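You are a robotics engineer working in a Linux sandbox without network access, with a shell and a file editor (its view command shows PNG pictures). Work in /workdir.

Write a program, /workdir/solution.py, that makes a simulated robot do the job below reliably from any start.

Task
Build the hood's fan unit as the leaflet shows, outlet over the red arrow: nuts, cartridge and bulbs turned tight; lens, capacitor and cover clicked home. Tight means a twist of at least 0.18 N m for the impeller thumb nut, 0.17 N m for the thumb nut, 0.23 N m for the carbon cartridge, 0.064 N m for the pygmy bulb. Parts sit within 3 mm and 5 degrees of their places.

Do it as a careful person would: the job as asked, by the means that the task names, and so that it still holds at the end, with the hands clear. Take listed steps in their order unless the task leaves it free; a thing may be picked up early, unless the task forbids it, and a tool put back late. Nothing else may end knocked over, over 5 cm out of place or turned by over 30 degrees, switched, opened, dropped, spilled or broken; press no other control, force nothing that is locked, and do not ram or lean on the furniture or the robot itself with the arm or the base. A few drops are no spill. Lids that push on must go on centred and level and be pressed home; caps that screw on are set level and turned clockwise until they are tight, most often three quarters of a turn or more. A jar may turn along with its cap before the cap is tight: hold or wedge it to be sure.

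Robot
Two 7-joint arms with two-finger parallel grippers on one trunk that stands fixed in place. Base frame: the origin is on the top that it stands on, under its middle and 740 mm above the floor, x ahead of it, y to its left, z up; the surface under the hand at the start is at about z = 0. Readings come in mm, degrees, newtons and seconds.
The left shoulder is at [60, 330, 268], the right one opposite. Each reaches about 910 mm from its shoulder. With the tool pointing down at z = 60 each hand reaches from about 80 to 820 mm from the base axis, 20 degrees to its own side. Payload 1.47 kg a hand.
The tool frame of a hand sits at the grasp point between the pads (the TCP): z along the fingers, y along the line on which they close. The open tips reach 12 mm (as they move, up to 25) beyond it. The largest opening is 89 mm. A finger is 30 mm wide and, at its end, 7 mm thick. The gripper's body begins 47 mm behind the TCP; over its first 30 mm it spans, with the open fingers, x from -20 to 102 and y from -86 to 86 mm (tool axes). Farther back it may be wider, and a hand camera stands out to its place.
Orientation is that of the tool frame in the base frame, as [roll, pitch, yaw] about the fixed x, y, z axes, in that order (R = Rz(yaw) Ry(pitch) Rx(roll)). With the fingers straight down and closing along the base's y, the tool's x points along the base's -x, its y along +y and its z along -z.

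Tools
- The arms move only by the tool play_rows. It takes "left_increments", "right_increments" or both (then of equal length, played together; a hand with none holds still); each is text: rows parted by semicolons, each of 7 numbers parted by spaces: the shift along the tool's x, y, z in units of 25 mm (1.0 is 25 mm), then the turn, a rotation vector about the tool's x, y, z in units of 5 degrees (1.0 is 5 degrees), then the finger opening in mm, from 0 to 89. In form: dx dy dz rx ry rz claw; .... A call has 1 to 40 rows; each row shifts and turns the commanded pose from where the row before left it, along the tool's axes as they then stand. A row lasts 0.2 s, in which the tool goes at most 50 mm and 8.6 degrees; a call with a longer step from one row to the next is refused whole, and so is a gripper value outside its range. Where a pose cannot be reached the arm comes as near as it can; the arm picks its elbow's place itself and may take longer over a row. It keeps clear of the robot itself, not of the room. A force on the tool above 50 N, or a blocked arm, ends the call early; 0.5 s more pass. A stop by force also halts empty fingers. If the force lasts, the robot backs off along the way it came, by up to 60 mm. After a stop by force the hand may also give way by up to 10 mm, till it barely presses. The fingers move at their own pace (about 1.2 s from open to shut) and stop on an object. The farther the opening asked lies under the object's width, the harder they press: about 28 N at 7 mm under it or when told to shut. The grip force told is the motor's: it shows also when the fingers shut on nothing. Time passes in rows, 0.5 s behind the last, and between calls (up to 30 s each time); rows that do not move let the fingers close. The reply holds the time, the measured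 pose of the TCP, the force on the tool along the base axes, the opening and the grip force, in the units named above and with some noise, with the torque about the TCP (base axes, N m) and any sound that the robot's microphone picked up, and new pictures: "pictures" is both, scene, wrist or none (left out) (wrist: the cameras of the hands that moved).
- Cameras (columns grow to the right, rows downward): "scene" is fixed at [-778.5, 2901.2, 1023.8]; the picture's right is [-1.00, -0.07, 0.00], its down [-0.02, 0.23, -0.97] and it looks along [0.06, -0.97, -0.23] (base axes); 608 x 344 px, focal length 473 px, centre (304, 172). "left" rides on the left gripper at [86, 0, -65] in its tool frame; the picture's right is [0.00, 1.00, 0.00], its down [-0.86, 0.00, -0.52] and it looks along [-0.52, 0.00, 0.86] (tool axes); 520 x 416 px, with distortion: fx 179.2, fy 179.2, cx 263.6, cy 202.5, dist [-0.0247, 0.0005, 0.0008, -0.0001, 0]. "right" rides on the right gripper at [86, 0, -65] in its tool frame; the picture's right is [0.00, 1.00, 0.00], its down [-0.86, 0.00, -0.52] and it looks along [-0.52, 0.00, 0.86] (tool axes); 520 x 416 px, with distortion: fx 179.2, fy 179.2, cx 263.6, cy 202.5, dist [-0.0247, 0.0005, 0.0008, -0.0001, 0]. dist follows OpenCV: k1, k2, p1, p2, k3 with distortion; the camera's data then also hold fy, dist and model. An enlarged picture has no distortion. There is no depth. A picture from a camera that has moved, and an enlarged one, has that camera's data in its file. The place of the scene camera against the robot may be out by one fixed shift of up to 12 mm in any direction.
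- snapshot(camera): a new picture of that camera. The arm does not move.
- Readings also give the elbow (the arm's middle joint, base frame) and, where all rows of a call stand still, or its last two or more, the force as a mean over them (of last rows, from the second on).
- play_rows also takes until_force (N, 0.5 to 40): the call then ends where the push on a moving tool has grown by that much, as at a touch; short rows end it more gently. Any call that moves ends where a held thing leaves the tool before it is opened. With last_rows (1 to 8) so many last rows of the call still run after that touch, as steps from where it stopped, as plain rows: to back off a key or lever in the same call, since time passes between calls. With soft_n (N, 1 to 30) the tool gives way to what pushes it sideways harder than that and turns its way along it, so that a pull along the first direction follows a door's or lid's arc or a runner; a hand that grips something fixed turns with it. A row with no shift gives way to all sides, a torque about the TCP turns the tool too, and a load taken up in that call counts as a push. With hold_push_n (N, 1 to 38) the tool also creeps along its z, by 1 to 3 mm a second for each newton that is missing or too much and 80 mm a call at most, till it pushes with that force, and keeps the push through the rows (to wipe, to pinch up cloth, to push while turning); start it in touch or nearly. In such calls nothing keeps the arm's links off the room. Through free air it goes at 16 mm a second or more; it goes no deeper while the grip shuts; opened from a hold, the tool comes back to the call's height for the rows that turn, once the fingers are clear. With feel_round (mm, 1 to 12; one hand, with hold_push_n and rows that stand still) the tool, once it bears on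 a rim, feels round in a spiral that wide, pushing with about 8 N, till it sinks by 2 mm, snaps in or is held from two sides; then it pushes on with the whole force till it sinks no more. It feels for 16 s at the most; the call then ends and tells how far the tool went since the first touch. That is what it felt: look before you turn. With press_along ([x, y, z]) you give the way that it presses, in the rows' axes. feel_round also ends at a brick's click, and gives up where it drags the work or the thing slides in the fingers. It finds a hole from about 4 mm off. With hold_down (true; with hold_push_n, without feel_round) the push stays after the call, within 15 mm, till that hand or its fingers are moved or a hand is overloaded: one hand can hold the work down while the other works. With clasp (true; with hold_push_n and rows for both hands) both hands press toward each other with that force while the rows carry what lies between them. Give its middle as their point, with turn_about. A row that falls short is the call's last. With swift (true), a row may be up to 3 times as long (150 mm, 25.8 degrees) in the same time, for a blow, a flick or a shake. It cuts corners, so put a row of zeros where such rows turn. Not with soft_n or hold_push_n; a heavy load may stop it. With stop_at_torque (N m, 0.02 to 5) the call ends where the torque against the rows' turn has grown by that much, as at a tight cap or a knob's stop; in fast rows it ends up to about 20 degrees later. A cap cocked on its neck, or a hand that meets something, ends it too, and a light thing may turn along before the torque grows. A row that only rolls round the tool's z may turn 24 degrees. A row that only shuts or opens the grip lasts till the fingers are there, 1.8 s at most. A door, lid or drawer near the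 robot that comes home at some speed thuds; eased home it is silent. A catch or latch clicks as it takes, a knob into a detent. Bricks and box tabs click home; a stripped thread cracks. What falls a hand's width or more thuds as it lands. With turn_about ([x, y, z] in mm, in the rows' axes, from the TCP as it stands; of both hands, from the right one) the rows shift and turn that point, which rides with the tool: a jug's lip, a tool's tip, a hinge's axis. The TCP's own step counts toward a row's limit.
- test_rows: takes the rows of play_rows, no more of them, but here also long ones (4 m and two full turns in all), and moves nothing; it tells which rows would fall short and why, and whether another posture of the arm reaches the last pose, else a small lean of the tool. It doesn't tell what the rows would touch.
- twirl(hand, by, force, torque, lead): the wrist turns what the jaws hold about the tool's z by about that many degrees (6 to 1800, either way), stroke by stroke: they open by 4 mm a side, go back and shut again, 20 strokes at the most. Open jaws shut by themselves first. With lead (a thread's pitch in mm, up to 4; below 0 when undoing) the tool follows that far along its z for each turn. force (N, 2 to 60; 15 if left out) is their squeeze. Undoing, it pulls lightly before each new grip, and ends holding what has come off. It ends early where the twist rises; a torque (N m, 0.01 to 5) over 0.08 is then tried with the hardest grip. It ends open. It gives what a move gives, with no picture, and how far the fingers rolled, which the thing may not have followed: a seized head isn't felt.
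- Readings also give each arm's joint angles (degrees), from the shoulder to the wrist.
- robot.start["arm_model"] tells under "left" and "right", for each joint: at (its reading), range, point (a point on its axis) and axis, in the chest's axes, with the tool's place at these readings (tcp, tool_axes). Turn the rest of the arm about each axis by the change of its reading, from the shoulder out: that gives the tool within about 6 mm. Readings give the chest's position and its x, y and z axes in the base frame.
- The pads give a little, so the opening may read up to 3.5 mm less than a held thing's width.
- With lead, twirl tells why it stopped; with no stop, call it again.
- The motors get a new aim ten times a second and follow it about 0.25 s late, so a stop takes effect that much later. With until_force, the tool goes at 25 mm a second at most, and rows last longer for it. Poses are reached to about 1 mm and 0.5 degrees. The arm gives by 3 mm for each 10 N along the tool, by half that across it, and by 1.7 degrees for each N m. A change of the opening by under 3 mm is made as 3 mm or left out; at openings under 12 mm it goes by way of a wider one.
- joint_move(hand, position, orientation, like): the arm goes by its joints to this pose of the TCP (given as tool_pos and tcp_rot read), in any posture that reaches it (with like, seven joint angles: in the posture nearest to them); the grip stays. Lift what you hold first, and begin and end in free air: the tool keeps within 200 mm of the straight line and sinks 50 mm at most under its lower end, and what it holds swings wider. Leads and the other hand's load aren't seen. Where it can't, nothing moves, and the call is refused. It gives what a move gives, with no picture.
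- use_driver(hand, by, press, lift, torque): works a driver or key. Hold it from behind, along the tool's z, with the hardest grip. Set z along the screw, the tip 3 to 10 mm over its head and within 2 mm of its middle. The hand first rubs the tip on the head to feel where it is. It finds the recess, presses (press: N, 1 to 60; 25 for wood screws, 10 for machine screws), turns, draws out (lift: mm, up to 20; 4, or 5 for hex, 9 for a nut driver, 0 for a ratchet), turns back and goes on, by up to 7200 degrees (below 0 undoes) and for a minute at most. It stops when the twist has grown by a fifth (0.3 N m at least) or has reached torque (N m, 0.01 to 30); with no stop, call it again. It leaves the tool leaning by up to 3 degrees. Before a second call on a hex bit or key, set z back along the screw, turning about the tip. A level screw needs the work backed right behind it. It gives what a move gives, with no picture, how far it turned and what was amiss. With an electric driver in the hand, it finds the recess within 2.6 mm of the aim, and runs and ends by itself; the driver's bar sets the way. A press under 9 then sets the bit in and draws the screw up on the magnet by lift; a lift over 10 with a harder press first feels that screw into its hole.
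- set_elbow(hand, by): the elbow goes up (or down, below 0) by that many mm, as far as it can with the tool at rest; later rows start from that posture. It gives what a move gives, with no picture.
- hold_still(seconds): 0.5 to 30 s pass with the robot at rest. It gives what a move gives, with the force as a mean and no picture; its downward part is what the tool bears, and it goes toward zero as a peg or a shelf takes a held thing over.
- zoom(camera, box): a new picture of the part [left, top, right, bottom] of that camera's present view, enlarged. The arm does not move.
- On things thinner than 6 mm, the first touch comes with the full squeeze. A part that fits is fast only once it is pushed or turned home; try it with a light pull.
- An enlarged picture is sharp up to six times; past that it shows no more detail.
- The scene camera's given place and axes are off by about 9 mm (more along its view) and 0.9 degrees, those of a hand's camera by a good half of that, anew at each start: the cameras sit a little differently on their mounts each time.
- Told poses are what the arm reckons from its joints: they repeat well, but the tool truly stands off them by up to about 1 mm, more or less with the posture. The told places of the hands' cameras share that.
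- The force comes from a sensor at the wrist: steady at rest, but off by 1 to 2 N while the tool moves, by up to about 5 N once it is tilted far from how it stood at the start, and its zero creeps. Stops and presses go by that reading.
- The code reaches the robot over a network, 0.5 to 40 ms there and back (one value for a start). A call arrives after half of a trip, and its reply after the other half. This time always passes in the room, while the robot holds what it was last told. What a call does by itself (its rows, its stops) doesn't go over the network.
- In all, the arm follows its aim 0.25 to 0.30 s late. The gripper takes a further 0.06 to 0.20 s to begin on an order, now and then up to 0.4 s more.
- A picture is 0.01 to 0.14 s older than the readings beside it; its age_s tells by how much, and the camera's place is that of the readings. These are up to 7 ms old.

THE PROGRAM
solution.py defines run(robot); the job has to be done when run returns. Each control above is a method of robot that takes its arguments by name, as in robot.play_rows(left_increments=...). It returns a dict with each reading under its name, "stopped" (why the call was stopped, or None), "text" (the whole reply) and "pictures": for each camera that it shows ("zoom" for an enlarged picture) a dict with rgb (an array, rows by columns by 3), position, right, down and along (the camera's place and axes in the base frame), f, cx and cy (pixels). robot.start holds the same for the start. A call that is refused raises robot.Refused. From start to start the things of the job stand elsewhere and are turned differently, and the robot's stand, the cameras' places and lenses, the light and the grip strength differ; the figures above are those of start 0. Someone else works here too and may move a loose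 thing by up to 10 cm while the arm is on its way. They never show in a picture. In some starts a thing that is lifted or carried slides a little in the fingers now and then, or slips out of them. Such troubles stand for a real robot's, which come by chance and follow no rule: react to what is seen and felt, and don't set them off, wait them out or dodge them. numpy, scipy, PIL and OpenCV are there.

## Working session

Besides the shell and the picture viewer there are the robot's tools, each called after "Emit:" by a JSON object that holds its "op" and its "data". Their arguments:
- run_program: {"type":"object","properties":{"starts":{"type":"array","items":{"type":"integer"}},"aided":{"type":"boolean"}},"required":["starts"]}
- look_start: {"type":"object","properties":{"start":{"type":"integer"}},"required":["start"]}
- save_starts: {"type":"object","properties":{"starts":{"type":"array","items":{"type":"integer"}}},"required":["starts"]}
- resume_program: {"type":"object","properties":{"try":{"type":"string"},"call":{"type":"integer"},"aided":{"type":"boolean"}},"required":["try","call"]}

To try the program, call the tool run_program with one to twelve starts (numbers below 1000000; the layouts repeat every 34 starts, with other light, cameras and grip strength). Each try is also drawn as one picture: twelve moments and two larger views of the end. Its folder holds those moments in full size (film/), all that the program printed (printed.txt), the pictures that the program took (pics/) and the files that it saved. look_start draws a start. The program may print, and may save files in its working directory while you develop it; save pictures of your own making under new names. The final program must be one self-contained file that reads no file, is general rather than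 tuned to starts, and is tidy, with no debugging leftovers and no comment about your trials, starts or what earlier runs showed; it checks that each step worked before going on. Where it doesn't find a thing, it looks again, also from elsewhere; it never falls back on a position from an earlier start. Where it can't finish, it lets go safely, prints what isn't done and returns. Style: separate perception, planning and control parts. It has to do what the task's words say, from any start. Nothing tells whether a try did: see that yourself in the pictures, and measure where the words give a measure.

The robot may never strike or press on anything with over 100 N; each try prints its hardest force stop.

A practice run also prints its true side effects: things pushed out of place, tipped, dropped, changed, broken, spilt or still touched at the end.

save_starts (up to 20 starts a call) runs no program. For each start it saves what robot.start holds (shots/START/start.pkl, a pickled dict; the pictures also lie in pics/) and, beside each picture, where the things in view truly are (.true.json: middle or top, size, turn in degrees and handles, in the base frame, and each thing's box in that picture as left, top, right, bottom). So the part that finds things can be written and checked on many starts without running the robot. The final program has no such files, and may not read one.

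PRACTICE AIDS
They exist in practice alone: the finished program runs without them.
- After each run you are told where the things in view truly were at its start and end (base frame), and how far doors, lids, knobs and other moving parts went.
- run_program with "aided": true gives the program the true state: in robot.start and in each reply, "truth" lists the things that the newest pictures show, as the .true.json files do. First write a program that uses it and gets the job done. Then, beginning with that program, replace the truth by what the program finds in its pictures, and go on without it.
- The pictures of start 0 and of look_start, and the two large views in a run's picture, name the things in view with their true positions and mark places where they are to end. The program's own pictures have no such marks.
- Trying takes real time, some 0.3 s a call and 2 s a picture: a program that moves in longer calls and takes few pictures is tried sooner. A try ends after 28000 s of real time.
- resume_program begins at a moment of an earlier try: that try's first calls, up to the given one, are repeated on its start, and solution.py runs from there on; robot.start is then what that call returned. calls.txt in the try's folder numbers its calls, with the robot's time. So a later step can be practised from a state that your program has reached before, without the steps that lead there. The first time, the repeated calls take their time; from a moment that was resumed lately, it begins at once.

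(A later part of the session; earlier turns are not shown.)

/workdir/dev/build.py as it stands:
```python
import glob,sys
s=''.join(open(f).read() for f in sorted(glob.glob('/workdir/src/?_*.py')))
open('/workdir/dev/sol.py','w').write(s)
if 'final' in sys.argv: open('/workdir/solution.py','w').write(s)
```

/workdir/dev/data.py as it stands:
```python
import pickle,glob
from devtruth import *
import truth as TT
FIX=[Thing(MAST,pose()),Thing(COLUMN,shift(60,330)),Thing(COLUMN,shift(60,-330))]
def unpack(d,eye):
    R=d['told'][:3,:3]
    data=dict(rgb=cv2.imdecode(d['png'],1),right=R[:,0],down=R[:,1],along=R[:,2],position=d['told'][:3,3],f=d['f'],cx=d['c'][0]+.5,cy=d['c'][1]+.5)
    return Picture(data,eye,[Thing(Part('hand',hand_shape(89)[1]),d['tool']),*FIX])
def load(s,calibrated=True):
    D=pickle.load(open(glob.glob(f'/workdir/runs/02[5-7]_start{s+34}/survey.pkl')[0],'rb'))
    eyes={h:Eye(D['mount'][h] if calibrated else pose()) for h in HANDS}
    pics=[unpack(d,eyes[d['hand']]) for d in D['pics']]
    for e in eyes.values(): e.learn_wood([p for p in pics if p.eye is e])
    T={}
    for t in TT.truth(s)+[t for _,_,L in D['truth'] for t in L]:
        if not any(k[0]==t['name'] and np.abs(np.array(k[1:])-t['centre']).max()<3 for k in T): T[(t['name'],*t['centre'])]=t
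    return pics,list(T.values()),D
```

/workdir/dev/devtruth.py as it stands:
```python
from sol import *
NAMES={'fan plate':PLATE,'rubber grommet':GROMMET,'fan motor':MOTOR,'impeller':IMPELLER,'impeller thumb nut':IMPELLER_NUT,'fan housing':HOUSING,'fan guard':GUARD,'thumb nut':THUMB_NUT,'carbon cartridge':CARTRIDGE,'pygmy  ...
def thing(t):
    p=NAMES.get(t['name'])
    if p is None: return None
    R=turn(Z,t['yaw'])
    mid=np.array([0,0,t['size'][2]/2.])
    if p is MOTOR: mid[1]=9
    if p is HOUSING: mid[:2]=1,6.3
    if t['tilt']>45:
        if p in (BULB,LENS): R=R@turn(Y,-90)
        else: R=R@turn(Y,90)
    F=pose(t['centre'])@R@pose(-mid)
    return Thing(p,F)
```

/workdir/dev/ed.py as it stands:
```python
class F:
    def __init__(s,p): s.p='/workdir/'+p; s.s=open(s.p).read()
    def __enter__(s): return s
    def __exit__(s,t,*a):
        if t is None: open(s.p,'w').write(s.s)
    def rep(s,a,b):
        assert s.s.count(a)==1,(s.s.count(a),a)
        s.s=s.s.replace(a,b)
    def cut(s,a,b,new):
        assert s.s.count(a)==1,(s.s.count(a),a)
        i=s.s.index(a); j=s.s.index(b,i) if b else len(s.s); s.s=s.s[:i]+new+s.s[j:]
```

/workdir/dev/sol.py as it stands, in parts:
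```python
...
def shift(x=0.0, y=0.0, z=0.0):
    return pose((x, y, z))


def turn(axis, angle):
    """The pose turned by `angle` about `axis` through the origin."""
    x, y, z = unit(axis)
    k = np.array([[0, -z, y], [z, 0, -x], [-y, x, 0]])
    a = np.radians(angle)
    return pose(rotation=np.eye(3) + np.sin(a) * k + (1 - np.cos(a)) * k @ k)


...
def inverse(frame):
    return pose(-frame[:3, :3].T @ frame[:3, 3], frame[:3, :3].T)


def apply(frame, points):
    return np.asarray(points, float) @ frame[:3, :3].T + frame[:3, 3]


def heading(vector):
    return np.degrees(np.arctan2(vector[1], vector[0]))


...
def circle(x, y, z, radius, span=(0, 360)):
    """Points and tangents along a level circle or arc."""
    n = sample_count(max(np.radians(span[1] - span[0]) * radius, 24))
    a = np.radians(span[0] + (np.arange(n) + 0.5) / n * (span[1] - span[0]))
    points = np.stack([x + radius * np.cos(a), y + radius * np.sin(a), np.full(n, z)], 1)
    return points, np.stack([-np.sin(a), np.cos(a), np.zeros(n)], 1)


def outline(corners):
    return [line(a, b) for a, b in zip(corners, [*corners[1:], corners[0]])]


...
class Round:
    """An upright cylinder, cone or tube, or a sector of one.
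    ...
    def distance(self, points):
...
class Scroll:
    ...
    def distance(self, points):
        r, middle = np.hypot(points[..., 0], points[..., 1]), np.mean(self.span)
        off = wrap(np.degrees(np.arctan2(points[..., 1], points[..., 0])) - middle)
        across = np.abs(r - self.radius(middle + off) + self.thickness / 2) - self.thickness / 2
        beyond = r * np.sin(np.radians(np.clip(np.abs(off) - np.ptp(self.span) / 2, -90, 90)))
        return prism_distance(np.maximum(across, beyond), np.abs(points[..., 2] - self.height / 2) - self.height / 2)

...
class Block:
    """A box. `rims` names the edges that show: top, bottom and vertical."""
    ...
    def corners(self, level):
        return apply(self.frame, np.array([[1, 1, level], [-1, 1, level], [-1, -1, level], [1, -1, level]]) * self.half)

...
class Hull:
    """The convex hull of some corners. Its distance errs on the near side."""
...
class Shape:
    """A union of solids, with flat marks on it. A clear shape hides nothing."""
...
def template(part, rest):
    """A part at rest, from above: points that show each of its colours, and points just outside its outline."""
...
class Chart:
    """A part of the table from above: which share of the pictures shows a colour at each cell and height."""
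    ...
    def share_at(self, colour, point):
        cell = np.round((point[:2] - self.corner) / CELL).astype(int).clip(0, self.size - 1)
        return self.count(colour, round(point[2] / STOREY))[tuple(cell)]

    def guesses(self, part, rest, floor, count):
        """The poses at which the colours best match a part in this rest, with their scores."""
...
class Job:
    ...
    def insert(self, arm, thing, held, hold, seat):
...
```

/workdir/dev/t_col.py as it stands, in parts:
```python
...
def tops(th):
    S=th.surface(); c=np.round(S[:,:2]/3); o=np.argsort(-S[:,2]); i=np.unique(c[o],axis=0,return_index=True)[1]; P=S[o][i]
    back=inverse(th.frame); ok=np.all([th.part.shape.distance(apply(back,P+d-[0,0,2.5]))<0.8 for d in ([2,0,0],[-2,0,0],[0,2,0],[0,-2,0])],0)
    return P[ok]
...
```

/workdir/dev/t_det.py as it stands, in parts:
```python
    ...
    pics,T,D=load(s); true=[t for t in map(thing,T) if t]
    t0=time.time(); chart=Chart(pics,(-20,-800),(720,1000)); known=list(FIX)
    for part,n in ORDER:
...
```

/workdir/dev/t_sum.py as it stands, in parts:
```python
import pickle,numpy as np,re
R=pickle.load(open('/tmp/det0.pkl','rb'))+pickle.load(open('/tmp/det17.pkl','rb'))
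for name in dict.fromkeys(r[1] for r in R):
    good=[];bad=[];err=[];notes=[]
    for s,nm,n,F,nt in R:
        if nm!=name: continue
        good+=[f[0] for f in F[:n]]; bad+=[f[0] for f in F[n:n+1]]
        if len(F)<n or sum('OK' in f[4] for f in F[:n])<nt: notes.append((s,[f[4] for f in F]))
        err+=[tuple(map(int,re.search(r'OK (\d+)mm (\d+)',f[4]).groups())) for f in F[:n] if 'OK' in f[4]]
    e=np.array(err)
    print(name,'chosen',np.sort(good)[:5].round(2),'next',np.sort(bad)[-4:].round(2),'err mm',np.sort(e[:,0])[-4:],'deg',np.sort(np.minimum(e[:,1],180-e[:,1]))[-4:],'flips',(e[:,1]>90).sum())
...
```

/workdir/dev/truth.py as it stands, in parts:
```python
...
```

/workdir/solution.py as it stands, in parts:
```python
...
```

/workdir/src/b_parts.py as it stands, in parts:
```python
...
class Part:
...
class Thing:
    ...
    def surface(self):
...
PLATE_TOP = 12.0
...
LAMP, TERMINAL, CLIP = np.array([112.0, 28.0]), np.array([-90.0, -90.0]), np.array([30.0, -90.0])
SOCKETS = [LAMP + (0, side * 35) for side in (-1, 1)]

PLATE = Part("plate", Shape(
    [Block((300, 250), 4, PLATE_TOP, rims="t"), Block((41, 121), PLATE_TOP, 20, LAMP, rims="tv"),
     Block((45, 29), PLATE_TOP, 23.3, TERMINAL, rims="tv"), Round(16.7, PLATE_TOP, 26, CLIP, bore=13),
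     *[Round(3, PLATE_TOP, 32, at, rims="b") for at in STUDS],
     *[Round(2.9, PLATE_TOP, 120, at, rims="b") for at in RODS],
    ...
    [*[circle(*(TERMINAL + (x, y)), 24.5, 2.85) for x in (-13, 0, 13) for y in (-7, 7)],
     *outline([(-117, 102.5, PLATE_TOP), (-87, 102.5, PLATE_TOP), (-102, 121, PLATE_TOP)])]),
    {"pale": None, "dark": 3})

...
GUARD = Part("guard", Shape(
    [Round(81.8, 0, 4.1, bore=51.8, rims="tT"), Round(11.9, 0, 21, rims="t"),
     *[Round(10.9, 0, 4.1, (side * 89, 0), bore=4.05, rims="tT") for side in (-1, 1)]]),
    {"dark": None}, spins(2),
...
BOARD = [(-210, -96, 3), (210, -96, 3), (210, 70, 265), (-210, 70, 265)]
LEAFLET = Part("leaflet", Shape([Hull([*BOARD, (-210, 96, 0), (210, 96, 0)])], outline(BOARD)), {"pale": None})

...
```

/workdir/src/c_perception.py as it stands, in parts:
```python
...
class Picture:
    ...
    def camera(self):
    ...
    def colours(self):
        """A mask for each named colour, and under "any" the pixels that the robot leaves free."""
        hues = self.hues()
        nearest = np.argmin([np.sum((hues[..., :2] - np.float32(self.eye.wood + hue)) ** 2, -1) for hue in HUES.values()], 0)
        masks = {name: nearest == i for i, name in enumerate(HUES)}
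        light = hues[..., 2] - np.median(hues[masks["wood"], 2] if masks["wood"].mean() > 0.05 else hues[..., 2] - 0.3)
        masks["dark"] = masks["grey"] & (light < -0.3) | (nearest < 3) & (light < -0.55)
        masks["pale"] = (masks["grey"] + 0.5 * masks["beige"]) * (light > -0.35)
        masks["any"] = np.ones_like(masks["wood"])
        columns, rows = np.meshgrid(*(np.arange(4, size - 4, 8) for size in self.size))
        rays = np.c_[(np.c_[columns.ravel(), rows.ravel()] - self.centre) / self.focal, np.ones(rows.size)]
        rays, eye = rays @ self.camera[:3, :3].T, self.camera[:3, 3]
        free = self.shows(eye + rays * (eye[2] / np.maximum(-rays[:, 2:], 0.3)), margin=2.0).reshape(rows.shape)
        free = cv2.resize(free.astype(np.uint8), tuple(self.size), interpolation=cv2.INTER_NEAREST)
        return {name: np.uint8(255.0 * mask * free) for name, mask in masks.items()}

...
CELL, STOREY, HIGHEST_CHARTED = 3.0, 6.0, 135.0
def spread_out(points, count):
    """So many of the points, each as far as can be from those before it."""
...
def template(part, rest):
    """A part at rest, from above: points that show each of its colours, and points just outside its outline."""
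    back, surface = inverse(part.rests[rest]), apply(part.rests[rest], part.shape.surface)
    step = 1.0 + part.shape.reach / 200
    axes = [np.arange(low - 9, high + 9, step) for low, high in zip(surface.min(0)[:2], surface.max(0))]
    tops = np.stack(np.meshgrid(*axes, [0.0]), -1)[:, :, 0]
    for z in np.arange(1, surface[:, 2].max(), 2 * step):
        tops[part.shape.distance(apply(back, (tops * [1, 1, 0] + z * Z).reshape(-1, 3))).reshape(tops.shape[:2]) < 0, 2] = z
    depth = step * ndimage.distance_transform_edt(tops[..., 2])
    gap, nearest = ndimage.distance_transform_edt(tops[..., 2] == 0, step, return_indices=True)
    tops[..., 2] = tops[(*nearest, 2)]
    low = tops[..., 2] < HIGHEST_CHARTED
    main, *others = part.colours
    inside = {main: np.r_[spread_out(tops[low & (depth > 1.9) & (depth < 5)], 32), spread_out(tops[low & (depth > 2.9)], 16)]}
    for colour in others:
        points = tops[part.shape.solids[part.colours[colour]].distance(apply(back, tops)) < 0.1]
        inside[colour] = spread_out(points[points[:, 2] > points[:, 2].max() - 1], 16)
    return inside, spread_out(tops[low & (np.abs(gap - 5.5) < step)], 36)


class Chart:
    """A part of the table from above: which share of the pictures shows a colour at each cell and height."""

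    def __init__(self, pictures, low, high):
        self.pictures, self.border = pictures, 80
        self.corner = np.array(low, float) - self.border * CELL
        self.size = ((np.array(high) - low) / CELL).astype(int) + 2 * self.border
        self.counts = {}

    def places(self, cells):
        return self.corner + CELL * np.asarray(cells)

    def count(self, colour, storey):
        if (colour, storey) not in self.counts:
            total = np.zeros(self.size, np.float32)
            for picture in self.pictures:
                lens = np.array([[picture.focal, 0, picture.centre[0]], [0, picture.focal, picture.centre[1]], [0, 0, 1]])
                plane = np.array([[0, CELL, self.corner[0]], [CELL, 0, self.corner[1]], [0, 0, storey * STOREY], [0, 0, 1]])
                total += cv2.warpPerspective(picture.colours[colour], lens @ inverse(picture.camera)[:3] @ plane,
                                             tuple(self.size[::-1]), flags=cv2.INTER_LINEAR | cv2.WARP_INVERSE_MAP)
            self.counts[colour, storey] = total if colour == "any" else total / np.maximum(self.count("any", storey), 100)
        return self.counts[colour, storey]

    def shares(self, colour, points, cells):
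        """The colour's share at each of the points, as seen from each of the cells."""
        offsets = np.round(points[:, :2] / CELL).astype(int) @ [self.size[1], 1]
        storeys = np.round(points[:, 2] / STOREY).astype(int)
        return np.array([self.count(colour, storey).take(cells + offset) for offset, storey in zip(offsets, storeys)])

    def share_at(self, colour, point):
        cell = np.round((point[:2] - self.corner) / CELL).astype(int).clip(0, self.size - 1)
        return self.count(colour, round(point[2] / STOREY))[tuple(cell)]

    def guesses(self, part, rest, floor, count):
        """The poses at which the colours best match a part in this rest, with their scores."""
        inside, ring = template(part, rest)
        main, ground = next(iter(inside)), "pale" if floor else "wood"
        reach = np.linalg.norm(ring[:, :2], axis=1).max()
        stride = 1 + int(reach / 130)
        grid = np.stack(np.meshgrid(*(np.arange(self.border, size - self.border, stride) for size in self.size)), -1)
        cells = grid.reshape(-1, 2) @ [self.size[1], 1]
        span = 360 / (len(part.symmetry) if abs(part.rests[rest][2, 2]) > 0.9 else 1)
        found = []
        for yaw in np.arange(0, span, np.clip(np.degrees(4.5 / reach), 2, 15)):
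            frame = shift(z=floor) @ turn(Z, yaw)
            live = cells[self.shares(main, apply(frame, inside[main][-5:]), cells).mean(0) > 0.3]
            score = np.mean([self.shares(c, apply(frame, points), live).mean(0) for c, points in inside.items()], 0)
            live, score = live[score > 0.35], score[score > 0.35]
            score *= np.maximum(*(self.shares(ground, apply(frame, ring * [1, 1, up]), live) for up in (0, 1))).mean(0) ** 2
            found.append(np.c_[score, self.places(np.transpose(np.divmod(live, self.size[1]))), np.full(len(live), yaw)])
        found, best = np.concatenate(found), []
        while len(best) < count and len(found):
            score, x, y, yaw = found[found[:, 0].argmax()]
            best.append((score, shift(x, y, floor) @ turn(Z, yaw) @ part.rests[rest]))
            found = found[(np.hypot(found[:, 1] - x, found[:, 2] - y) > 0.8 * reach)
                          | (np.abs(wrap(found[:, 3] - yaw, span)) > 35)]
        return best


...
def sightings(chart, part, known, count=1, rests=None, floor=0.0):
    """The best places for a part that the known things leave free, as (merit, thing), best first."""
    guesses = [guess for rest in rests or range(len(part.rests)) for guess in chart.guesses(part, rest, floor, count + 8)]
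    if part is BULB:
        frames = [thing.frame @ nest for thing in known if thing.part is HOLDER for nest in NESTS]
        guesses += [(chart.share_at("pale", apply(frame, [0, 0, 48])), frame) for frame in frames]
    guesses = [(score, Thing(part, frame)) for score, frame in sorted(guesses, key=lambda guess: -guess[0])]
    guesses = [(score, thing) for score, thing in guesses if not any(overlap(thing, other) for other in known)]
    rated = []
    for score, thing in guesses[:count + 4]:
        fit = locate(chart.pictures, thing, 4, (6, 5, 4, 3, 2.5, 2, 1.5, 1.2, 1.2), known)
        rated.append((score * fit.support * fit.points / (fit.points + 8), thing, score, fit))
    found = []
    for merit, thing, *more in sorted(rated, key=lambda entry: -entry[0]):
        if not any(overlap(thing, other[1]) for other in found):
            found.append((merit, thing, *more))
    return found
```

View /workdir/v/a.png

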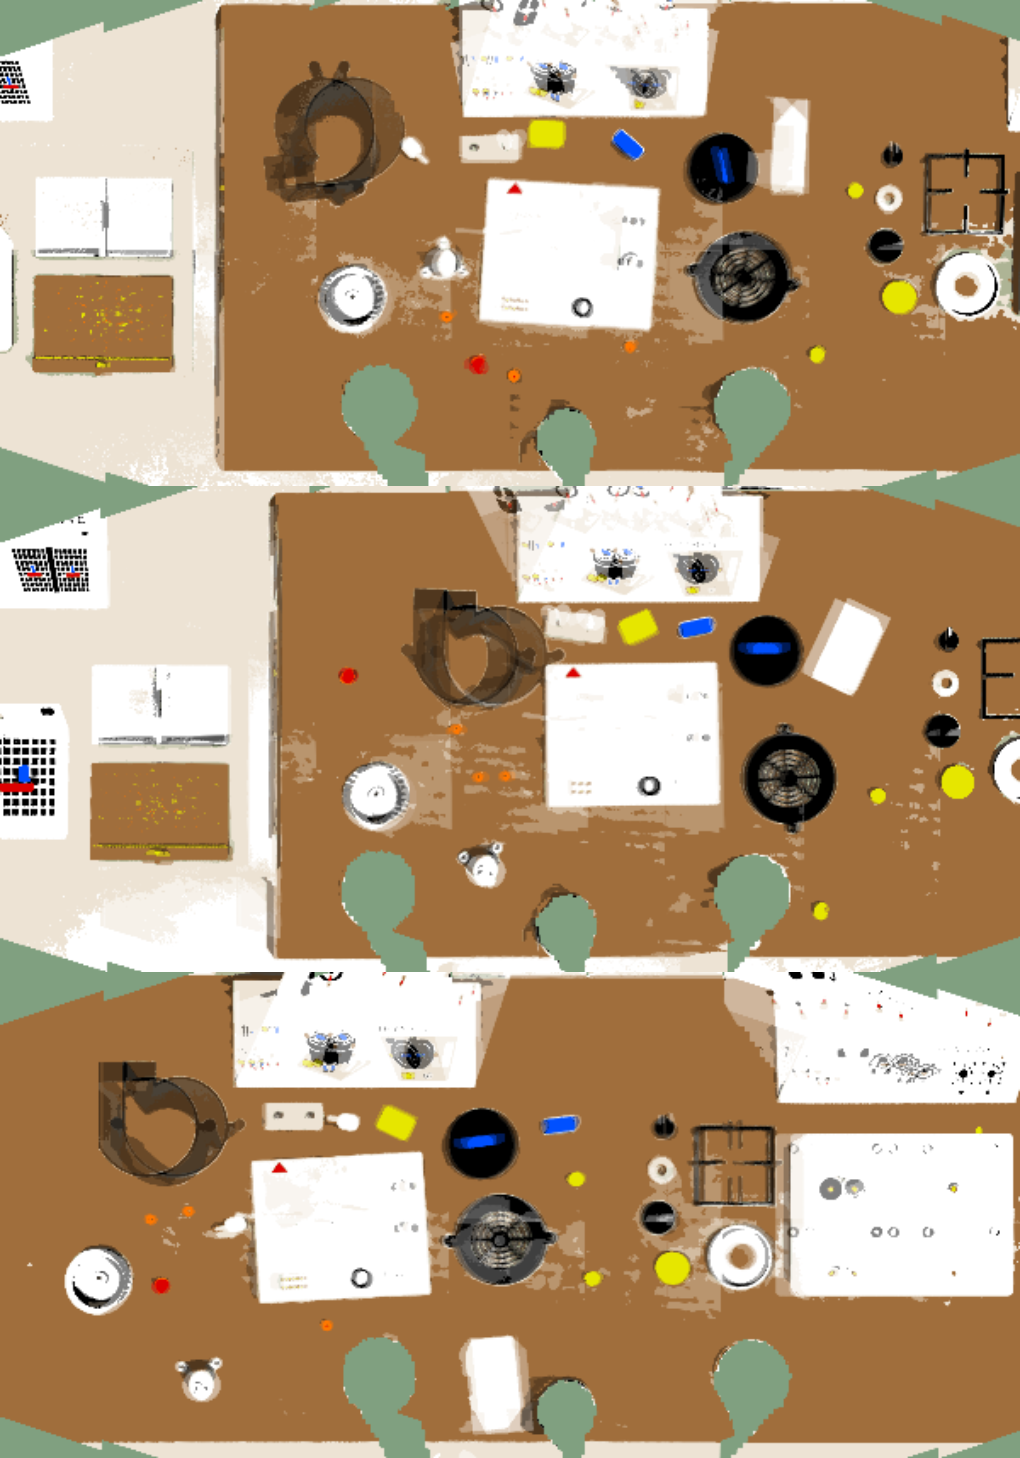

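```bash
cd /workdir/dev; cat > t_a.py <<'E'
from data import *
import sys
np.set_printoptions(precision=2,suppress=True,linewidth=200)
for s in (5,7,26):
    pics,T,D=load(s); true=[t for t in map(thing,T) if t]; chart=Chart(pics,(-20,-800),(720,1000))
    for t in true:
        if t.part in (PLATE,GUARD,LEAFLET):
            inside,ring=template(t.part,0)
            print(s,t.part.name,t.frame[:3,3],heading(t.frame[:2,0]),{c:np.mean([chart.share_at(c,p) for p in apply(t.frame,P)]) for c,P in inside.items()},np.mean([chart.share_at('wood',p) for p in apply(t.frame,ring)]))
            if s==5: print(next(iter(inside.values()))[-8:], len(ring))
            for sc,f in chart.guesses(t.part,0,0,4): print('    ',round(sc,2),f[:2,3],round(heading(f[:2,0])))
E
OMP_NUM_THREADS=1 python t_a.py
```

```text
5 plate [328.  -5.   0.] -93.0 {'pale': np.float32(0.84976643), 'dark': np.float32(0.7857435)} 0.72490925
[[  44.86   29.49  118.07]
 [ -94.41   -0.78    9.07]
 [  42.84 -121.89    9.07]
 [  50.92   57.75    9.07]
 [  95.32  -59.32    9.07]
 [ -29.82  -81.52    9.07]
 [-146.89  -59.32    9.07]
 [ -92.39   73.9     9.07]] 36
     0.45 [ 262. -620.] 110
     0.44 [ 544. -326.] -170
     0.41 [ 376. -656.] -176
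     0.41 [ 544. -350.] -132
5 guard [ 287. -313.    0.] -99.0 {'dark': np.float32(0.8379748)} 0.45980078
[[-59.41  50.94   1.  ]
 [ 54.29  -5.08   1.  ]
 [-54.46   6.45   1.  ]
 [-21.51 -49.57   1.  ]
 [-23.16  49.29   1.  ]
 [ 21.33  50.94   1.  ]
 [ 22.98 -49.57   1.  ]
 [-72.59 -23.21   1.  ]] 36
     0.5 [505. 403.] 176
     0.48 [508. 403.] 127
     0.47 [520. 409.] 32
     0.43 [508. 394.] 68
5 leaflet [673.  -30.    0.5] -90.0 {'pale': np.float32(0.75540036)} 0.20125273
[[ -65.15   93.19   24.31]
 [  70.06  -72.32   38.3 ]
 [ -20.86  -25.7   112.89]
 [  88.7    93.19   24.31]
 [-104.78   83.87  122.22]
 [ 184.28   83.87  122.22]
 [-205.01   83.87  122.22]
 [  67.72  -14.04  131.54]] 36
     0.29 [358.  -8.] 86
     0.27 [472.   4.] -90
     0.27 [352. -68.] 172
     0.27 [238. -56.] -4
7 plate [ 339. -117.    0.] -89.0 {'pale': np.float32(0.8366396), 'dark': np.float32(0.6482843)} 0.6823075
     0.56 [ 370. -752.] 174
     0.48 [ 262. -716.] 110
     0.41 [ 532. -392.] -128
     0.41 [ 508. -410.] -168
7 guard [ 259. -392.    0.] -176.0 {'dark': np.float32(0.97508174)} 0.5496732
     0.43 [490. 166.] 173
     0.42 [487. 142.] 122
     0.41 [493. 142.] 61
     0.36 [ 259. -392.] 178
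26 plate [326. 397.   0.] -87.0 {'pale': np.float32(0.8931373), 'dark': np.float32(0.59816176)} 0.8501452
     0.44 [ 268. -218.] 106
     0.39 [ 370. -254.] 176
     0.36 [556.  88.] -166
     0.34 [382. 616.] 82
26 guard [304. 115.   0.] -88.0 {'dark': np.float32(0.9112201)} 0.49558198
     0.49 [490. 709.] 61
     0.49 [499. 706.] 2
     0.46 [484. 712.] 100
     0.43 [493. 706.] 137
```

```bash
cd /workdir/dev; cat > /tmp/e.py <<'E'
import sys; sys.path.insert(0,'/workdir/dev')
from ed import F
with F('src/b_parts.py') as f:
    f.rep('''PLATE = Part("plate", Shape(
    [Block((300, 250), 4, PLATE_TOP, rims="t"), Block((41, 121), PLATE_TOP, 20, LAMP, rims="tv"),
     Block((45, 29), PLATE_TOP, 23.3, TERMINAL, rims="tv"), Round(16.7, PLATE_TOP, 26, CLIP, bore=13),
''','''ARROW = [(-117, 102.5, PLATE_TOP), (-87, 102.5, PLATE_TOP), (-102, 121, PLATE_TOP)]

PLATE = Part("plate", Shape(
    [Block((300, 250), 4, PLATE_TOP, rims="t"), Block((41, 121), PLATE_TOP, 20, LAMP, rims="tv"),
     Block((45, 29), PLATE_TOP, 23.3, TERMINAL, rims="tv"), Round(16.7, PLATE_TOP, 26, CLIP, bore=13),
     Hull([*ARROW, *(ARROW - 6 * Z)]),
''')
    f.rep('''     *outline([(-117, 102.5, PLATE_TOP), (-87, 102.5, PLATE_TOP), (-102, 121, PLATE_TOP)])]),
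    {"pale": None, "dark": 3})''','''     *outline(ARROW)]),
    {"pale": None, "dark": 3, "red": 4})''')
    f.rep('''SOCKETS = [LAMP + (0, side * 35) for side in (-1, 1)]

ARROW''','''SOCKETS = [LAMP + (0, side * 35) for side in (-1, 1)]
ARROW''')
    f.rep('''    [Round(81.8, 0, 4.1, bore=51.8, rims="tT"), Round(11.9, 0, 21, rims="t"),
     *[Round(10.9, 0, 4.1, (side * 89, 0), bore=4.05, rims="tT") for side in (-1, 1)]]),''','''    [Round(81.8, 0, 4.1, rims="t"), Round(11.9, 0, 21, rims="t"),
     *[Round(10.9, 0, 4.1, (side * 89, 0), bore=4.05, rims="tT") for side in (-1, 1)]], [circle(0, 0, 4.1, 51.8)]),''')
with F('src/c_perception.py') as f:
    f.rep('''        masks["any"] = np.ones_like(masks["wood"])
''','''        masks["table"] = masks["wood"] + 0.5 * masks["beige"]
        masks["any"] = np.ones_like(masks["wood"])
''')
    f.rep('''    return inside, spread_out(tops[low & (np.abs(gap - 5.5) < step)], 36)''','''    return inside, spread_out(tops[low & (np.abs(gap - margin) < step)], 36)''')
    f.rep('''    step = 1.0 + part.shape.reach / 200
    axes = [np.arange(low - 9, high + 9, step)''','''    step, margin = 1.0 + part.shape.reach / 200, 5.0 + part.shape.reach / 40
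    axes = [np.arange(low - 2 * margin, high + 2 * margin, step)''')
    f.cut('''    def guesses(self''','''        found, best = np.concatenate(found), []''','''    def table(self):
        """Two corners of the table's top."""
        wood = ndimage.binary_opening(self.count("wood", 0) > 0.5, iterations=3)
        labels = ndimage.label(wood)[0]
        cells = np.argwhere(labels == np.bincount(labels[wood]).argmax())
        return self.places(cells.min(0)), self.places(cells.max(0))

    def covered(self, things):
        """The cells over which one of the things stands."""
        mask = np.zeros(self.size, bool)
        for thing in things:
            cells = np.round((thing.surface()[:, :2] - self.corner) / CELL).astype(int).clip(0, self.size - 1)
            mask[tuple(cells.T)] = True
        return ndimage.binary_closing(mask, np.ones((3, 3)))

    def guesses(self, part, rest, floor, count, taken):
        """The poses at which the colours best match a part in this rest, with their scores."""
        inside, ring = template(part, rest)
        main, ground = next(iter(inside)), "pale" if floor else "table"
        reach = np.linalg.norm(ring[:, :2], axis=1).max()
        stride = 1 + int(reach / 130)
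        grid = np.stack(np.meshgrid(*(np.arange(self.border, size - self.border, stride) for size in self.size)), -1)
        cells = grid.reshape(-1, 2) @ [self.size[1], 1]
        cells = cells[~taken.take(cells)]
        span = 360 / (len(part.symmetry) if abs(part.rests[rest][2, 2]) > 0.9 else 1)
        found = []
        for yaw in np.arange(0, span, np.clip(np.degrees(4.5 / reach), 2, 15)):
            frame = shift(z=floor) @ turn(Z, yaw)
            live = cells[self.shares(main, apply(frame, inside[main][-5:]), cells).mean(0) > 0.3]
            shares = [self.shares(colour, apply(frame, points), live).mean(0) for colour, points in inside.items()]
            score = np.prod(shares, 0) ** (1 / len(shares))
            live, score = live[score > 0.3], score[score > 0.3]
            score *= np.maximum(*(self.shares(ground, apply(frame, ring * [1, 1, up]), live) for up in (0, 1))).mean(0) ** 2
            found.append(np.c_[score, self.places(np.transpose(np.divmod(live, self.size[1]))), np.full(len(live), yaw)])
''')
    f.rep('''    guesses = [guess for rest in rests or range(len(part.rests)) for guess in chart.guesses(part, rest, floor, count + 8)]''','''    taken = chart.covered(known)
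    guesses = [guess for rest in rests or range(len(part.rests))
               for guess in chart.guesses(part, rest, floor, count + 8, taken)]''')
with F('dev/t_det.py') as f:
    f.rep("chart=Chart(pics,(-20,-800),(720,1000));","lo,hi=Chart(pics,(0,-700),(700,900)).table(); print(lo,hi); chart=Chart(pics,lo+15,hi-15);")
E
python /tmp/e.py; python build.py; OMP_NUM_THREADS=1 python t_det.py 5 25 | cut -c1-170 & OMP_NUM_THREADS=1 python t_det.py 27 | cut -c1-170; wait
```

```text
[ -66. -916.] [783. 611.]
[ -66. -916.] [ 783. 1010.]Traceback (most recent call last):
  File "/workdir/dev/t_det.py", line 10, in <module>
    t1=time.time(); F=sightings(chart,part,known,n,{BULB:[1],CAPACITOR:[1],LENS:[0,1]}.get(part)); out=[]
                      ~~~~~~~~~^^^^^^^^^^^^^^^^^^^^^^^^^^^^^^^^^^^^^^^^^^^^^^^^^^^^^^^^^^^^^^^^^^
  File "/workdir/dev/sol.py", line 800, in sightings
    for guess in chart.guesses(part, rest, floor, count + 8, taken)]
                 ~~~~~~~~~~~~~^^^^^^^^^^^^^^^^^^^^^^^^^^^^^^^^^^^^^
  File "/workdir/dev/sol.py", line 752, in guesses
    inside, ring = template(part, rest)
                   ~~~~~~~~^^^^^^^^^^^^
  File "/workdir/dev/sol.py", line 697, in template
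    points = tops[part.shape.solids[part.colours[colour]].distance(apply(back, tops)) < 0.1]
                  ~~~~~~~~~~~~~~~~~~~~~~~~~~~~~~~~~~~~~~~~~~~~~~~~^^^^^^^^^^^^^^^^^^^
  File "/workdir/dev/sol.py", line 207, in distance
    return (self.planes[:, :3] @ points.T + self.planes[:, 3:]).max(0)
            ~~~~~~~~~~~~~~~~~~~^~~~~~~~~~
ValueError: matmul: Input operand 1 has a mismatch in its core dimension 0, with gufunc signature (n?,k),(k,m?)->(n?,m?) (size 169 is different from 3)
Traceback (most recent call last):
  File "/workdir/dev/t_det.py", line 10, in <module>
    t1=time.time(); F=sightings(chart,part,known,n,{BULB:[1],CAPACITOR:[1],LENS:[0,1]}.get(part)); out=[]
                      ~~~~~~~~~^^^^^^^^^^^^^^^^^^^^^^^^^^^^^^^^^^^^^^^^^^^^^^^^^^^^^^^^^^^^^^^^^^
  File "/workdir/dev/sol.py", line 800, in sightings
    for guess in chart.guesses(part, rest, floor, count + 8, taken)]
                 ~~~~~~~~~~~~~^^^^^^^^^^^^^^^^^^^^^^^^^^^^^^^^^^^^^
  File "/workdir/dev/sol.py", line 752, in guesses
    inside, ring = template(part, rest)
                   ~~~~~~~~^^^^^^^^^^^^
  File "/workdir/dev/sol.py", line 697, in template
    points = tops[part.shape.solids[part.colours[colour]].distance(apply(back, tops)) < 0.1]
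                  ~~~~~~~~~~~~~~~~~~~~~~~~~~~~~~~~~~~~~~~~~~~~~~~~^^^^^^^^^^^^^^^^^^^
  File "/workdir/dev/sol.py", line 207, in distance
    return (self.planes[:, :3] @ points.T + self.planes[:, 3:]).max(0)
            ~~~~~~~~~~~~~~~~~~~^~~~~~~~~~
ValueError: matmul: Input operand 1 has a mismatch in its core dimension 0, with gufunc signature (n?,k),(k,m?)->(n?,m?) (size 169 is different from 3)
```

```bash
cd /workdir/dev; cat > /tmp/e.py <<'E'
import sys; sys.path.insert(0,'/workdir/dev')
from ed import F
with F('src/c_perception.py') as f:
    f.rep('''    main, *others = part.colours
''','''    main, *others = part.colours
    flat = tops.reshape(-1, 3)
''')
    f.rep('''        points = tops[part.shape.solids[part.colours[colour]].distance(apply(back, tops)) < 0.1]''','''        points = flat[part.shape.solids[part.colours[colour]].distance(apply(back, flat)) < -0.1]''')
E
python /tmp/e.py; python build.py; OMP_NUM_THREADS=1 python t_det.py 5 25 | cut -c1-170 >/tmp/a.txt & OMP_NUM_THREADS=1 python t_det.py 27 | cut -c1-170; wait; cat /tmp/a.txt
```

```text
[ -66. -916.] [ 783. 1010.]
27 plate        3.6s 0.44(0.55*0.80) OK 2mm 0deg | 0.02(0.18*0.12) [382 635  61] | 0.01(0.06*0.21) [586 460  62]
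[ -66. -916.] [783. 611.]
5 plate        3.5s 0.48(0.61*0.78) OK 2mm 0deg | 0.05(0.21*0.23) [206 281  61] | 0.01(0.06*0.27) [664 -62  62]Traceback (most recent call last):
  File "/workdir/dev/t_det.py", line 10, in <module>
    t1=time.time(); F=sightings(chart,part,known,n,{BULB:[1],CAPACITOR:[1],LENS:[0,1]}.get(part)); out=[]
                      ~~~~~~~~~^^^^^^^^^^^^^^^^^^^^^^^^^^^^^^^^^^^^^^^^^^^^^^^^^^^^^^^^^^^^^^^^^^
  File "/workdir/dev/sol.py", line 801, in sightings
    for guess in chart.guesses(part, rest, floor, count + 8, taken)]
                 ~~~~~~~~~~~~~^^^^^^^^^^^^^^^^^^^^^^^^^^^^^^^^^^^^^
  File "/workdir/dev/sol.py", line 768, in guesses
    score *= np.maximum(*(self.shares(ground, apply(frame, ring * [1, 1, up]), live) for up in (0, 1))).mean(0) ** 2
             ~~~~~~~~~~^^^^^^^^^^^^^^^^^^^^^^^^^^^^^^^^^^^^^^^^^^^^^^^^^^^^^^^^^^^^^^^^^^^^^^^^^^^^^^^^
  File "/workdir/dev/sol.py", line 768, in <genexpr>
    score *= np.maximum(*(self.shares(ground, apply(frame, ring * [1, 1, up]), live) for up in (0, 1))).mean(0) ** 2
                          ~~~~~~~~~~~^^^^^^^^^^^^^^^^^^^^^^^^^^^^^^^^^^^^^^^^^^^^^^^
  File "/workdir/dev/sol.py", line 730, in shares
    return np.array([self.count(colour, storey).take(cells + offset) for offset, storey in zip(offsets, storeys)])
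                     ~~~~~~~~~~~~~~~~~~~~~~~~~~~~~~~^^^^^^^^^^^^^^^^
IndexError: index 285672 is out of bounds for axis 0 with size 285347
Traceback (most recent call last):
  File "/workdir/dev/t_det.py", line 10, in <module>
    t1=time.time(); F=sightings(chart,part,known,n,{BULB:[1],CAPACITOR:[1],LENS:[0,1]}.get(part)); out=[]
                      ~~~~~~~~~^^^^^^^^^^^^^^^^^^^^^^^^^^^^^^^^^^^^^^^^^^^^^^^^^^^^^^^^^^^^^^^^^^
  File "/workdir/dev/sol.py", line 801, in sightings
    for guess in chart.guesses(part, rest, floor, count + 8, taken)]
                 ~~~~~~~~~~~~~^^^^^^^^^^^^^^^^^^^^^^^^^^^^^^^^^^^^^
  File "/workdir/dev/sol.py", line 768, in guesses
    score *= np.maximum(*(self.shares(ground, apply(frame, ring * [1, 1, up]), live) for up in (0, 1))).mean(0) ** 2
             ~~~~~~~~~~^^^^^^^^^^^^^^^^^^^^^^^^^^^^^^^^^^^^^^^^^^^^^^^^^^^^^^^^^^^^^^^^^^^^^^^^^^^^^^^^
  File "/workdir/dev/sol.py", line 768, in <genexpr>
    score *= np.maximum(*(self.shares(ground, apply(frame, ring * [1, 1, up]), live) for up in (0, 1))).mean(0) ** 2
                          ~~~~~~~~~~~^^^^^^^^^^^^^^^^^^^^^^^^^^^^^^^^^^^^^^^^^^^^^^^
  File "/workdir/dev/sol.py", line 730, in shares
    return np.array([self.count(colour, storey).take(cells + offset) for offset, storey in zip(offsets, storeys)])
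                     ~~~~~~~~~~~~~~~~~~~~~~~~~~~~~~~^^^^^^^^^^^^^^^^
IndexError: index 343091 is out of bounds for axis 0 with size 342936
```

```bash
cd /workdir/dev; sed -i 's/self.pictures, self.border = pictures, 80/self.pictures, self.border = pictures, 90/' ../src/c_perception.py; python build.py; OMP_NUM_THREADS=1 python t_det.py 5 25 2>&1| cut -c1-150 >/tmp/a.txt & OMP_NUM_THREADS=1 python t_det.py 27 2>&1| cut -c1-150; wait; cat /tmp/a.txt | grep -E "leaf|hous|guard|lens|bulb|^[0-9.]*$"
```

```text
[ -66. -916.] [ 783. 1010.]
27 plate        3.6s 0.44(0.55*0.80) OK 2mm 0deg | 0.02(0.18*0.12) [382 635  61] | 0.01(0.06*0.21) [586 460  62]
27 leaflet      3.2s 0.19(0.34*0.57) [ 399 -604  132] | 0.10(0.32*0.33) [ 280 -698  132] | 0.09(0.33*0.32) [672 376 132]
27 housing      1.8s 0.65(0.92*0.72) OK 2mm 1deg | 0.15(0.60*0.25) [433 745  44] | 0.12(0.71*0.17) [456 720  44]
27 guard        0.9s 0.46(0.73*0.62) OK 2mm 1deg | 0.10(0.53*0.18) [457 738  10]
27 cartridge    0.6s 0.51(0.84*0.61) OK 3mm 1deg
27 impeller     0.6s 0.79(0.94*0.86) OK 1mm 0deg | 0.16(0.48*0.32) [ 275 -310   17] | 0.13(0.34*0.38) [612 214  17]
27 motor        1.2s 0.41(0.59*0.71) OK 1mm 1deg | 0.10(0.38*0.27) [ 239 -853   29] | 0.08(0.39*0.22) [ 554 -395   30]
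27 lens         4.8s 0.40(0.68*0.59) OK 3mm 0deg | 0.15(0.89*0.17) [-21 656  37] | 0.13(0.67*0.19) [-19 132  38]
27 cover        0.5s 0.92(0.98*0.95) OK 4mm 1deg | 0.27(0.47*0.59) [ 256 -185   10]
27 capacitor    0.5s 0.61(0.85*0.74) OK 4mm 1deg
27 bulb holder  0.6s 0.48(0.73*0.66) OK 4mm 0deg | 0.08(0.49*0.16) [748 572  10] | 0.04(0.41*0.10) [ -48 -425    9]
27 bulb         1.4s 0.76(0.87*0.90) OK 5mm 0deg | 0.65(1.00*0.67) OK 4mm 0deg
27 impeller nut 0.2s 0.78(0.93*0.88) OK 2mm 0deg | 0.05(0.21*0.23) [329 751  13] | 0.02(0.16*0.12) OK 14mm 0deg
27 thumb nut    0.4s 0.76(0.95*0.83) OK 2mm 0deg | 0.64(0.94*0.70) OK 3mm 0deg | 0.14(0.25*0.58) [ 264 -169    8]
27 grommet      0.2s 0.90(1.00*1.00) OK 2mm 0deg | 0.78(0.95*0.85) OK 1mm 0deg | 0.59(0.91*0.67) OK 1mm 0deg | 0.04(0.24*0.19) OK 14mm 0deg
22.249884605407715
5 leaflet      2.2s 0.06(0.29*0.23) OK 7mm 177deg | 0.04(0.25*0.15) [ 512 -607  132] | 0.02(0.24*0.08) [ 388 -724  132]
5 housing      2.1s 0.83(0.87*0.95) OK 1mm 0deg | 0.27(0.74*0.37) [485 413  45] | 0.23(0.71*0.33) [478 417  45]
5 guard        1.0s 0.47(0.73*0.65) OK 2mm 0deg | 0.13(0.57*0.24) [507 398  10]
5 lens         2.3s 0.24(0.71*0.34) OK 3mm 1deg | 0.24(0.74*0.33) [-22 537  37] | 0.15(0.65*0.23) [-23 457  38]
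5 bulb holder  0.6s 0.52(0.72*0.72) [513 134   9] | 0.16(0.45*0.35) [513 190   9] | 0.07(0.42*0.18) [764 326  10]
5 bulb         0.8s 0.91(1.00*0.95) OK 2mm 0deg | 0.65(0.73*0.92) OK 1mm 2deg
18.052295207977295
25 leaflet      2.0s 0.23(0.31*0.76) [668 -76 132] | 0.11(0.28*0.42) [ 661 -298  132] | 0.05(0.25*0.19) [ 477 -580  132]
25 housing      2.1s 0.51(0.91*0.57) OK 3mm 2deg | 0.24(0.80*0.30) OK 5mm 35deg | 0.23(0.80*0.29) OK 12mm 103deg
25 guard        1.0s 0.69(0.83*0.84) OK 1mm 1deg | 0.09(0.62*0.15) [598 382  10]
25 lens         2.5s 0.71(0.93*0.77) OK 2mm 1deg | 0.22(0.95*0.23) [-19 127  38] | 0.16(0.88*0.18) [-27 536  38]
25 bulb holder  0.6s 0.76(0.95*0.80) [522  80  10] | 0.16(0.49*0.33) [524 136  10] | 0.14(0.46*0.31) [527 411   9]
25 bulb         0.7s 0.67(0.84*0.82) OK 2mm 1deg | 0.66(0.79*0.87) OK 2mm 3deg
17.267809629440308
```

```bash
cd /workdir/dev; cat > /tmp/e.py <<'E'
import sys; sys.path.insert(0,'/workdir/dev')
from ed import F
with F('src/b_parts.py') as f:
    f.rep('''Hull([*BOARD, (-210, 96, 0), (210, 96, 0)])''','''Hull([*BOARD, *(BOARD + 10 * Y)])''')
with F('src/c_perception.py') as f:
    f.cut('''class Chart:''','''    def shares(self''','''class Chart:
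    """The table from above: which share of the pictures shows a colour at each cell and height.

    `table` and `region` are pairs of corners. What is seen against the room beyond the table doesn't count.
    """

    def __init__(self, pictures, table, region=None):
        self.pictures, self.table, self.border = pictures, np.array(table, float), 90
        low, high = np.clip(table if region is None else region, *table)
        self.corner = low - self.border * CELL
        self.size = ((high - low) / CELL).astype(int) + 2 * self.border + 1
        self.counts = {}

    def places(self, cells):
        return self.corner + CELL * np.asarray(cells)

    def cells(self, places):
        return np.round((places[..., :2] - self.corner) / CELL).astype(int).clip(0, self.size - 1)

    def count(self, colour, storey):
        if (colour, storey) not in self.counts:
            total = np.zeros(self.size, np.float32)
            for picture in self.pictures:
                eye = picture.camera[:3, 3]
                low, high = self.cells(self.table + (eye[:2] - self.table) * storey * STOREY / eye[2])
                x, y = self.places(low)
                lens = np.array([[picture.focal, 0, picture.centre[0]], [0, picture.focal, picture.centre[1]], [0, 0, 1]])
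                plane = np.array([[0, CELL, x], [CELL, 0, y], [0, 0, storey * STOREY], [0, 0, 1]])
                if (high > low).all() and eye[2] > storey * STOREY + 20:
                    total[low[0]:high[0], low[1]:high[1]] += cv2.warpPerspective(
                        picture.colours[colour], lens @ inverse(picture.camera)[:3] @ plane, tuple((high - low)[::-1]),
                        flags=cv2.INTER_LINEAR | cv2.WARP_INVERSE_MAP)
            self.counts[colour, storey] = total if colour == "any" else total / np.maximum(self.count("any", storey), 100)
        return self.counts[colour, storey]

''')
    f.rep('''        cell = np.round((point[:2] - self.corner) / CELL).astype(int).clip(0, self.size - 1)
        return self.count(colour, round(point[2] / STOREY))[tuple(cell)]''','''        return self.count(colour, round(point[2] / STOREY))[tuple(self.cells(point))]''')
    f.rep('''    def table(self):
        """Two corners of the table's top."""''','''    def wooden_top(self):
        """Two corners of the largest stretch of wood."""''')
    f.rep('''        return self.places(cells.min(0)), self.places(cells.max(0))''','''        return self.places([cells.min(0) + 2, cells.max(0) - 2])''')
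    f.rep('''            cells = np.round((thing.surface()[:, :2] - self.corner) / CELL).astype(int).clip(0, self.size - 1)
            mask[tuple(cells.T)] = True''','''            mask[tuple(self.cells(thing.surface()).T)] = True''')
with F('dev/t_det.py') as f:
    f.rep("lo,hi=Chart(pics,(0,-700),(700,900)).table(); print(lo,hi); chart=Chart(pics,lo+15,hi-15);","chart=Chart(pics,Chart(pics,[(-150,-900),(850,1100)]).wooden_top());")
E
python /tmp/e.py; python build.py; export OMP_NUM_THREADS=1; python t_det.py $(seq 0 16) >/tmp/a.txt 2>&1 & python t_det.py $(seq 17 33) > /tmp/b.txt 2>&1; wait; tail -3 /tmp/a.txt | cut -c1-200; python t_sum.py | cut -c1-200
```

```text
16 thumb nut    0.3s 0.64(0.85*0.78) OK 1mm 0deg | 0.62(0.80*0.80) OK 2mm 0deg | 0.16(0.26*0.64) [ 265 -574    8] | 0.10(0.24*0.45) [ 250 -574    8]
16 grommet      0.3s 0.89(0.92*1.00) OK 2mm 0deg | 0.80(0.83*1.00) OK 2mm 0deg | 0.56(0.95*0.62) OK 3mm 0deg | 0.05(0.21*0.28) OK 13mm 0deg
15.313559532165527
plate chosen [0.38 0.39 0.41 0.43 0.44] next [0.04 0.04 0.05 0.05] err mm [2 2 3 4] deg [1 1 1 1] flips 0
leaflet chosen [0.38 0.38 0.39 0.4  0.42] next [0.51 0.53 0.54 0.61] err mm [3 3 6 9] deg [1 1 1 2] flips 0
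     (21, ['0.74(0.96*0.78) OK 2mm 0deg', '0.54(0.66*0.84) OK 7mm 0deg', '0.33(0.59*0.57) [ 234 -638  133]'])
housing chosen [0.53 0.57 0.6  0.61 0.63] next [0.25 0.26 0.26 0.29] err mm [3 3 4 5] deg [1 1 1 1] flips 0
guard chosen [0.38 0.41 0.43 0.44 0.47] next [0.12 0.12 0.14 0.14] err mm [2 2 3 3] deg [1 1 1 1] flips 0
cartridge chosen [0.46 0.5  0.52 0.53 0.53] next [0.03 0.03 0.05 0.07] err mm [3 3 3 3] deg [3 3 4 7] flips 0
impeller chosen [0.44 0.47 0.47 0.49 0.52] next [0.32 0.35 0.36 0.38] err mm [3 3 3 4] deg [0 0 0 0] flips 0
motor chosen [0.33 0.34 0.38 0.39 0.41] next [0.14 0.14 0.14 0.14] err mm [3 3 3 3] deg [1 1 1 1] flips 0
lens chosen [0.26 0.31 0.32 0.33 0.36] next [0.22 0.22 0.24 0.25] err mm [4 4 4 4] deg [1 1 1 1] flips 15
cover chosen [0.4  0.51 0.54 0.54 0.55] next [0.45 0.46 0.47 0.49] err mm [2 3 4 4] deg [1 1 1 1] flips 0
capacitor chosen [0.46 0.46 0.47 0.5  0.54] next [0.11] err mm [3 4 4 4] deg [1 1 2 3] flips 15
bulb holder chosen [0.28 0.29 0.31 0.4  0.41] next [0.2  0.22 0.24 0.27] err mm [2 2 3 4] deg [0 0 1 2] flips 0
bulb chosen [0.33 0.41 0.44 0.45 0.47] next [0.22 0.23 0.23 0.28] err mm [4 4 5 6] deg [ 5  5  5 90] flips 0
     (10, ['0.56(0.79*0.72) OK 2mm 2deg'])
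     (26, ['0.70(0.77*0.95) OK 0mm 0deg'])
impeller nut chosen [0.52 0.57 0.58 0.59 0.61] next [0.08 0.08 0.08 0.09] err mm [3 4 4 6] deg [0 0 0 0] flips 0
thumb nut chosen [0.36 0.42 0.48 0.49 0.51] next [0.29 0.3  0.3  0.33] err mm [4 4 4 6] deg [0 0 0 0] flips 0
grommet chosen [0.46 0.51 0.52 0.53 0.53] next [0.1  0.11 0.11 0.11] err mm [4 4 5 5] deg [0 0 0 0] flips 0
```

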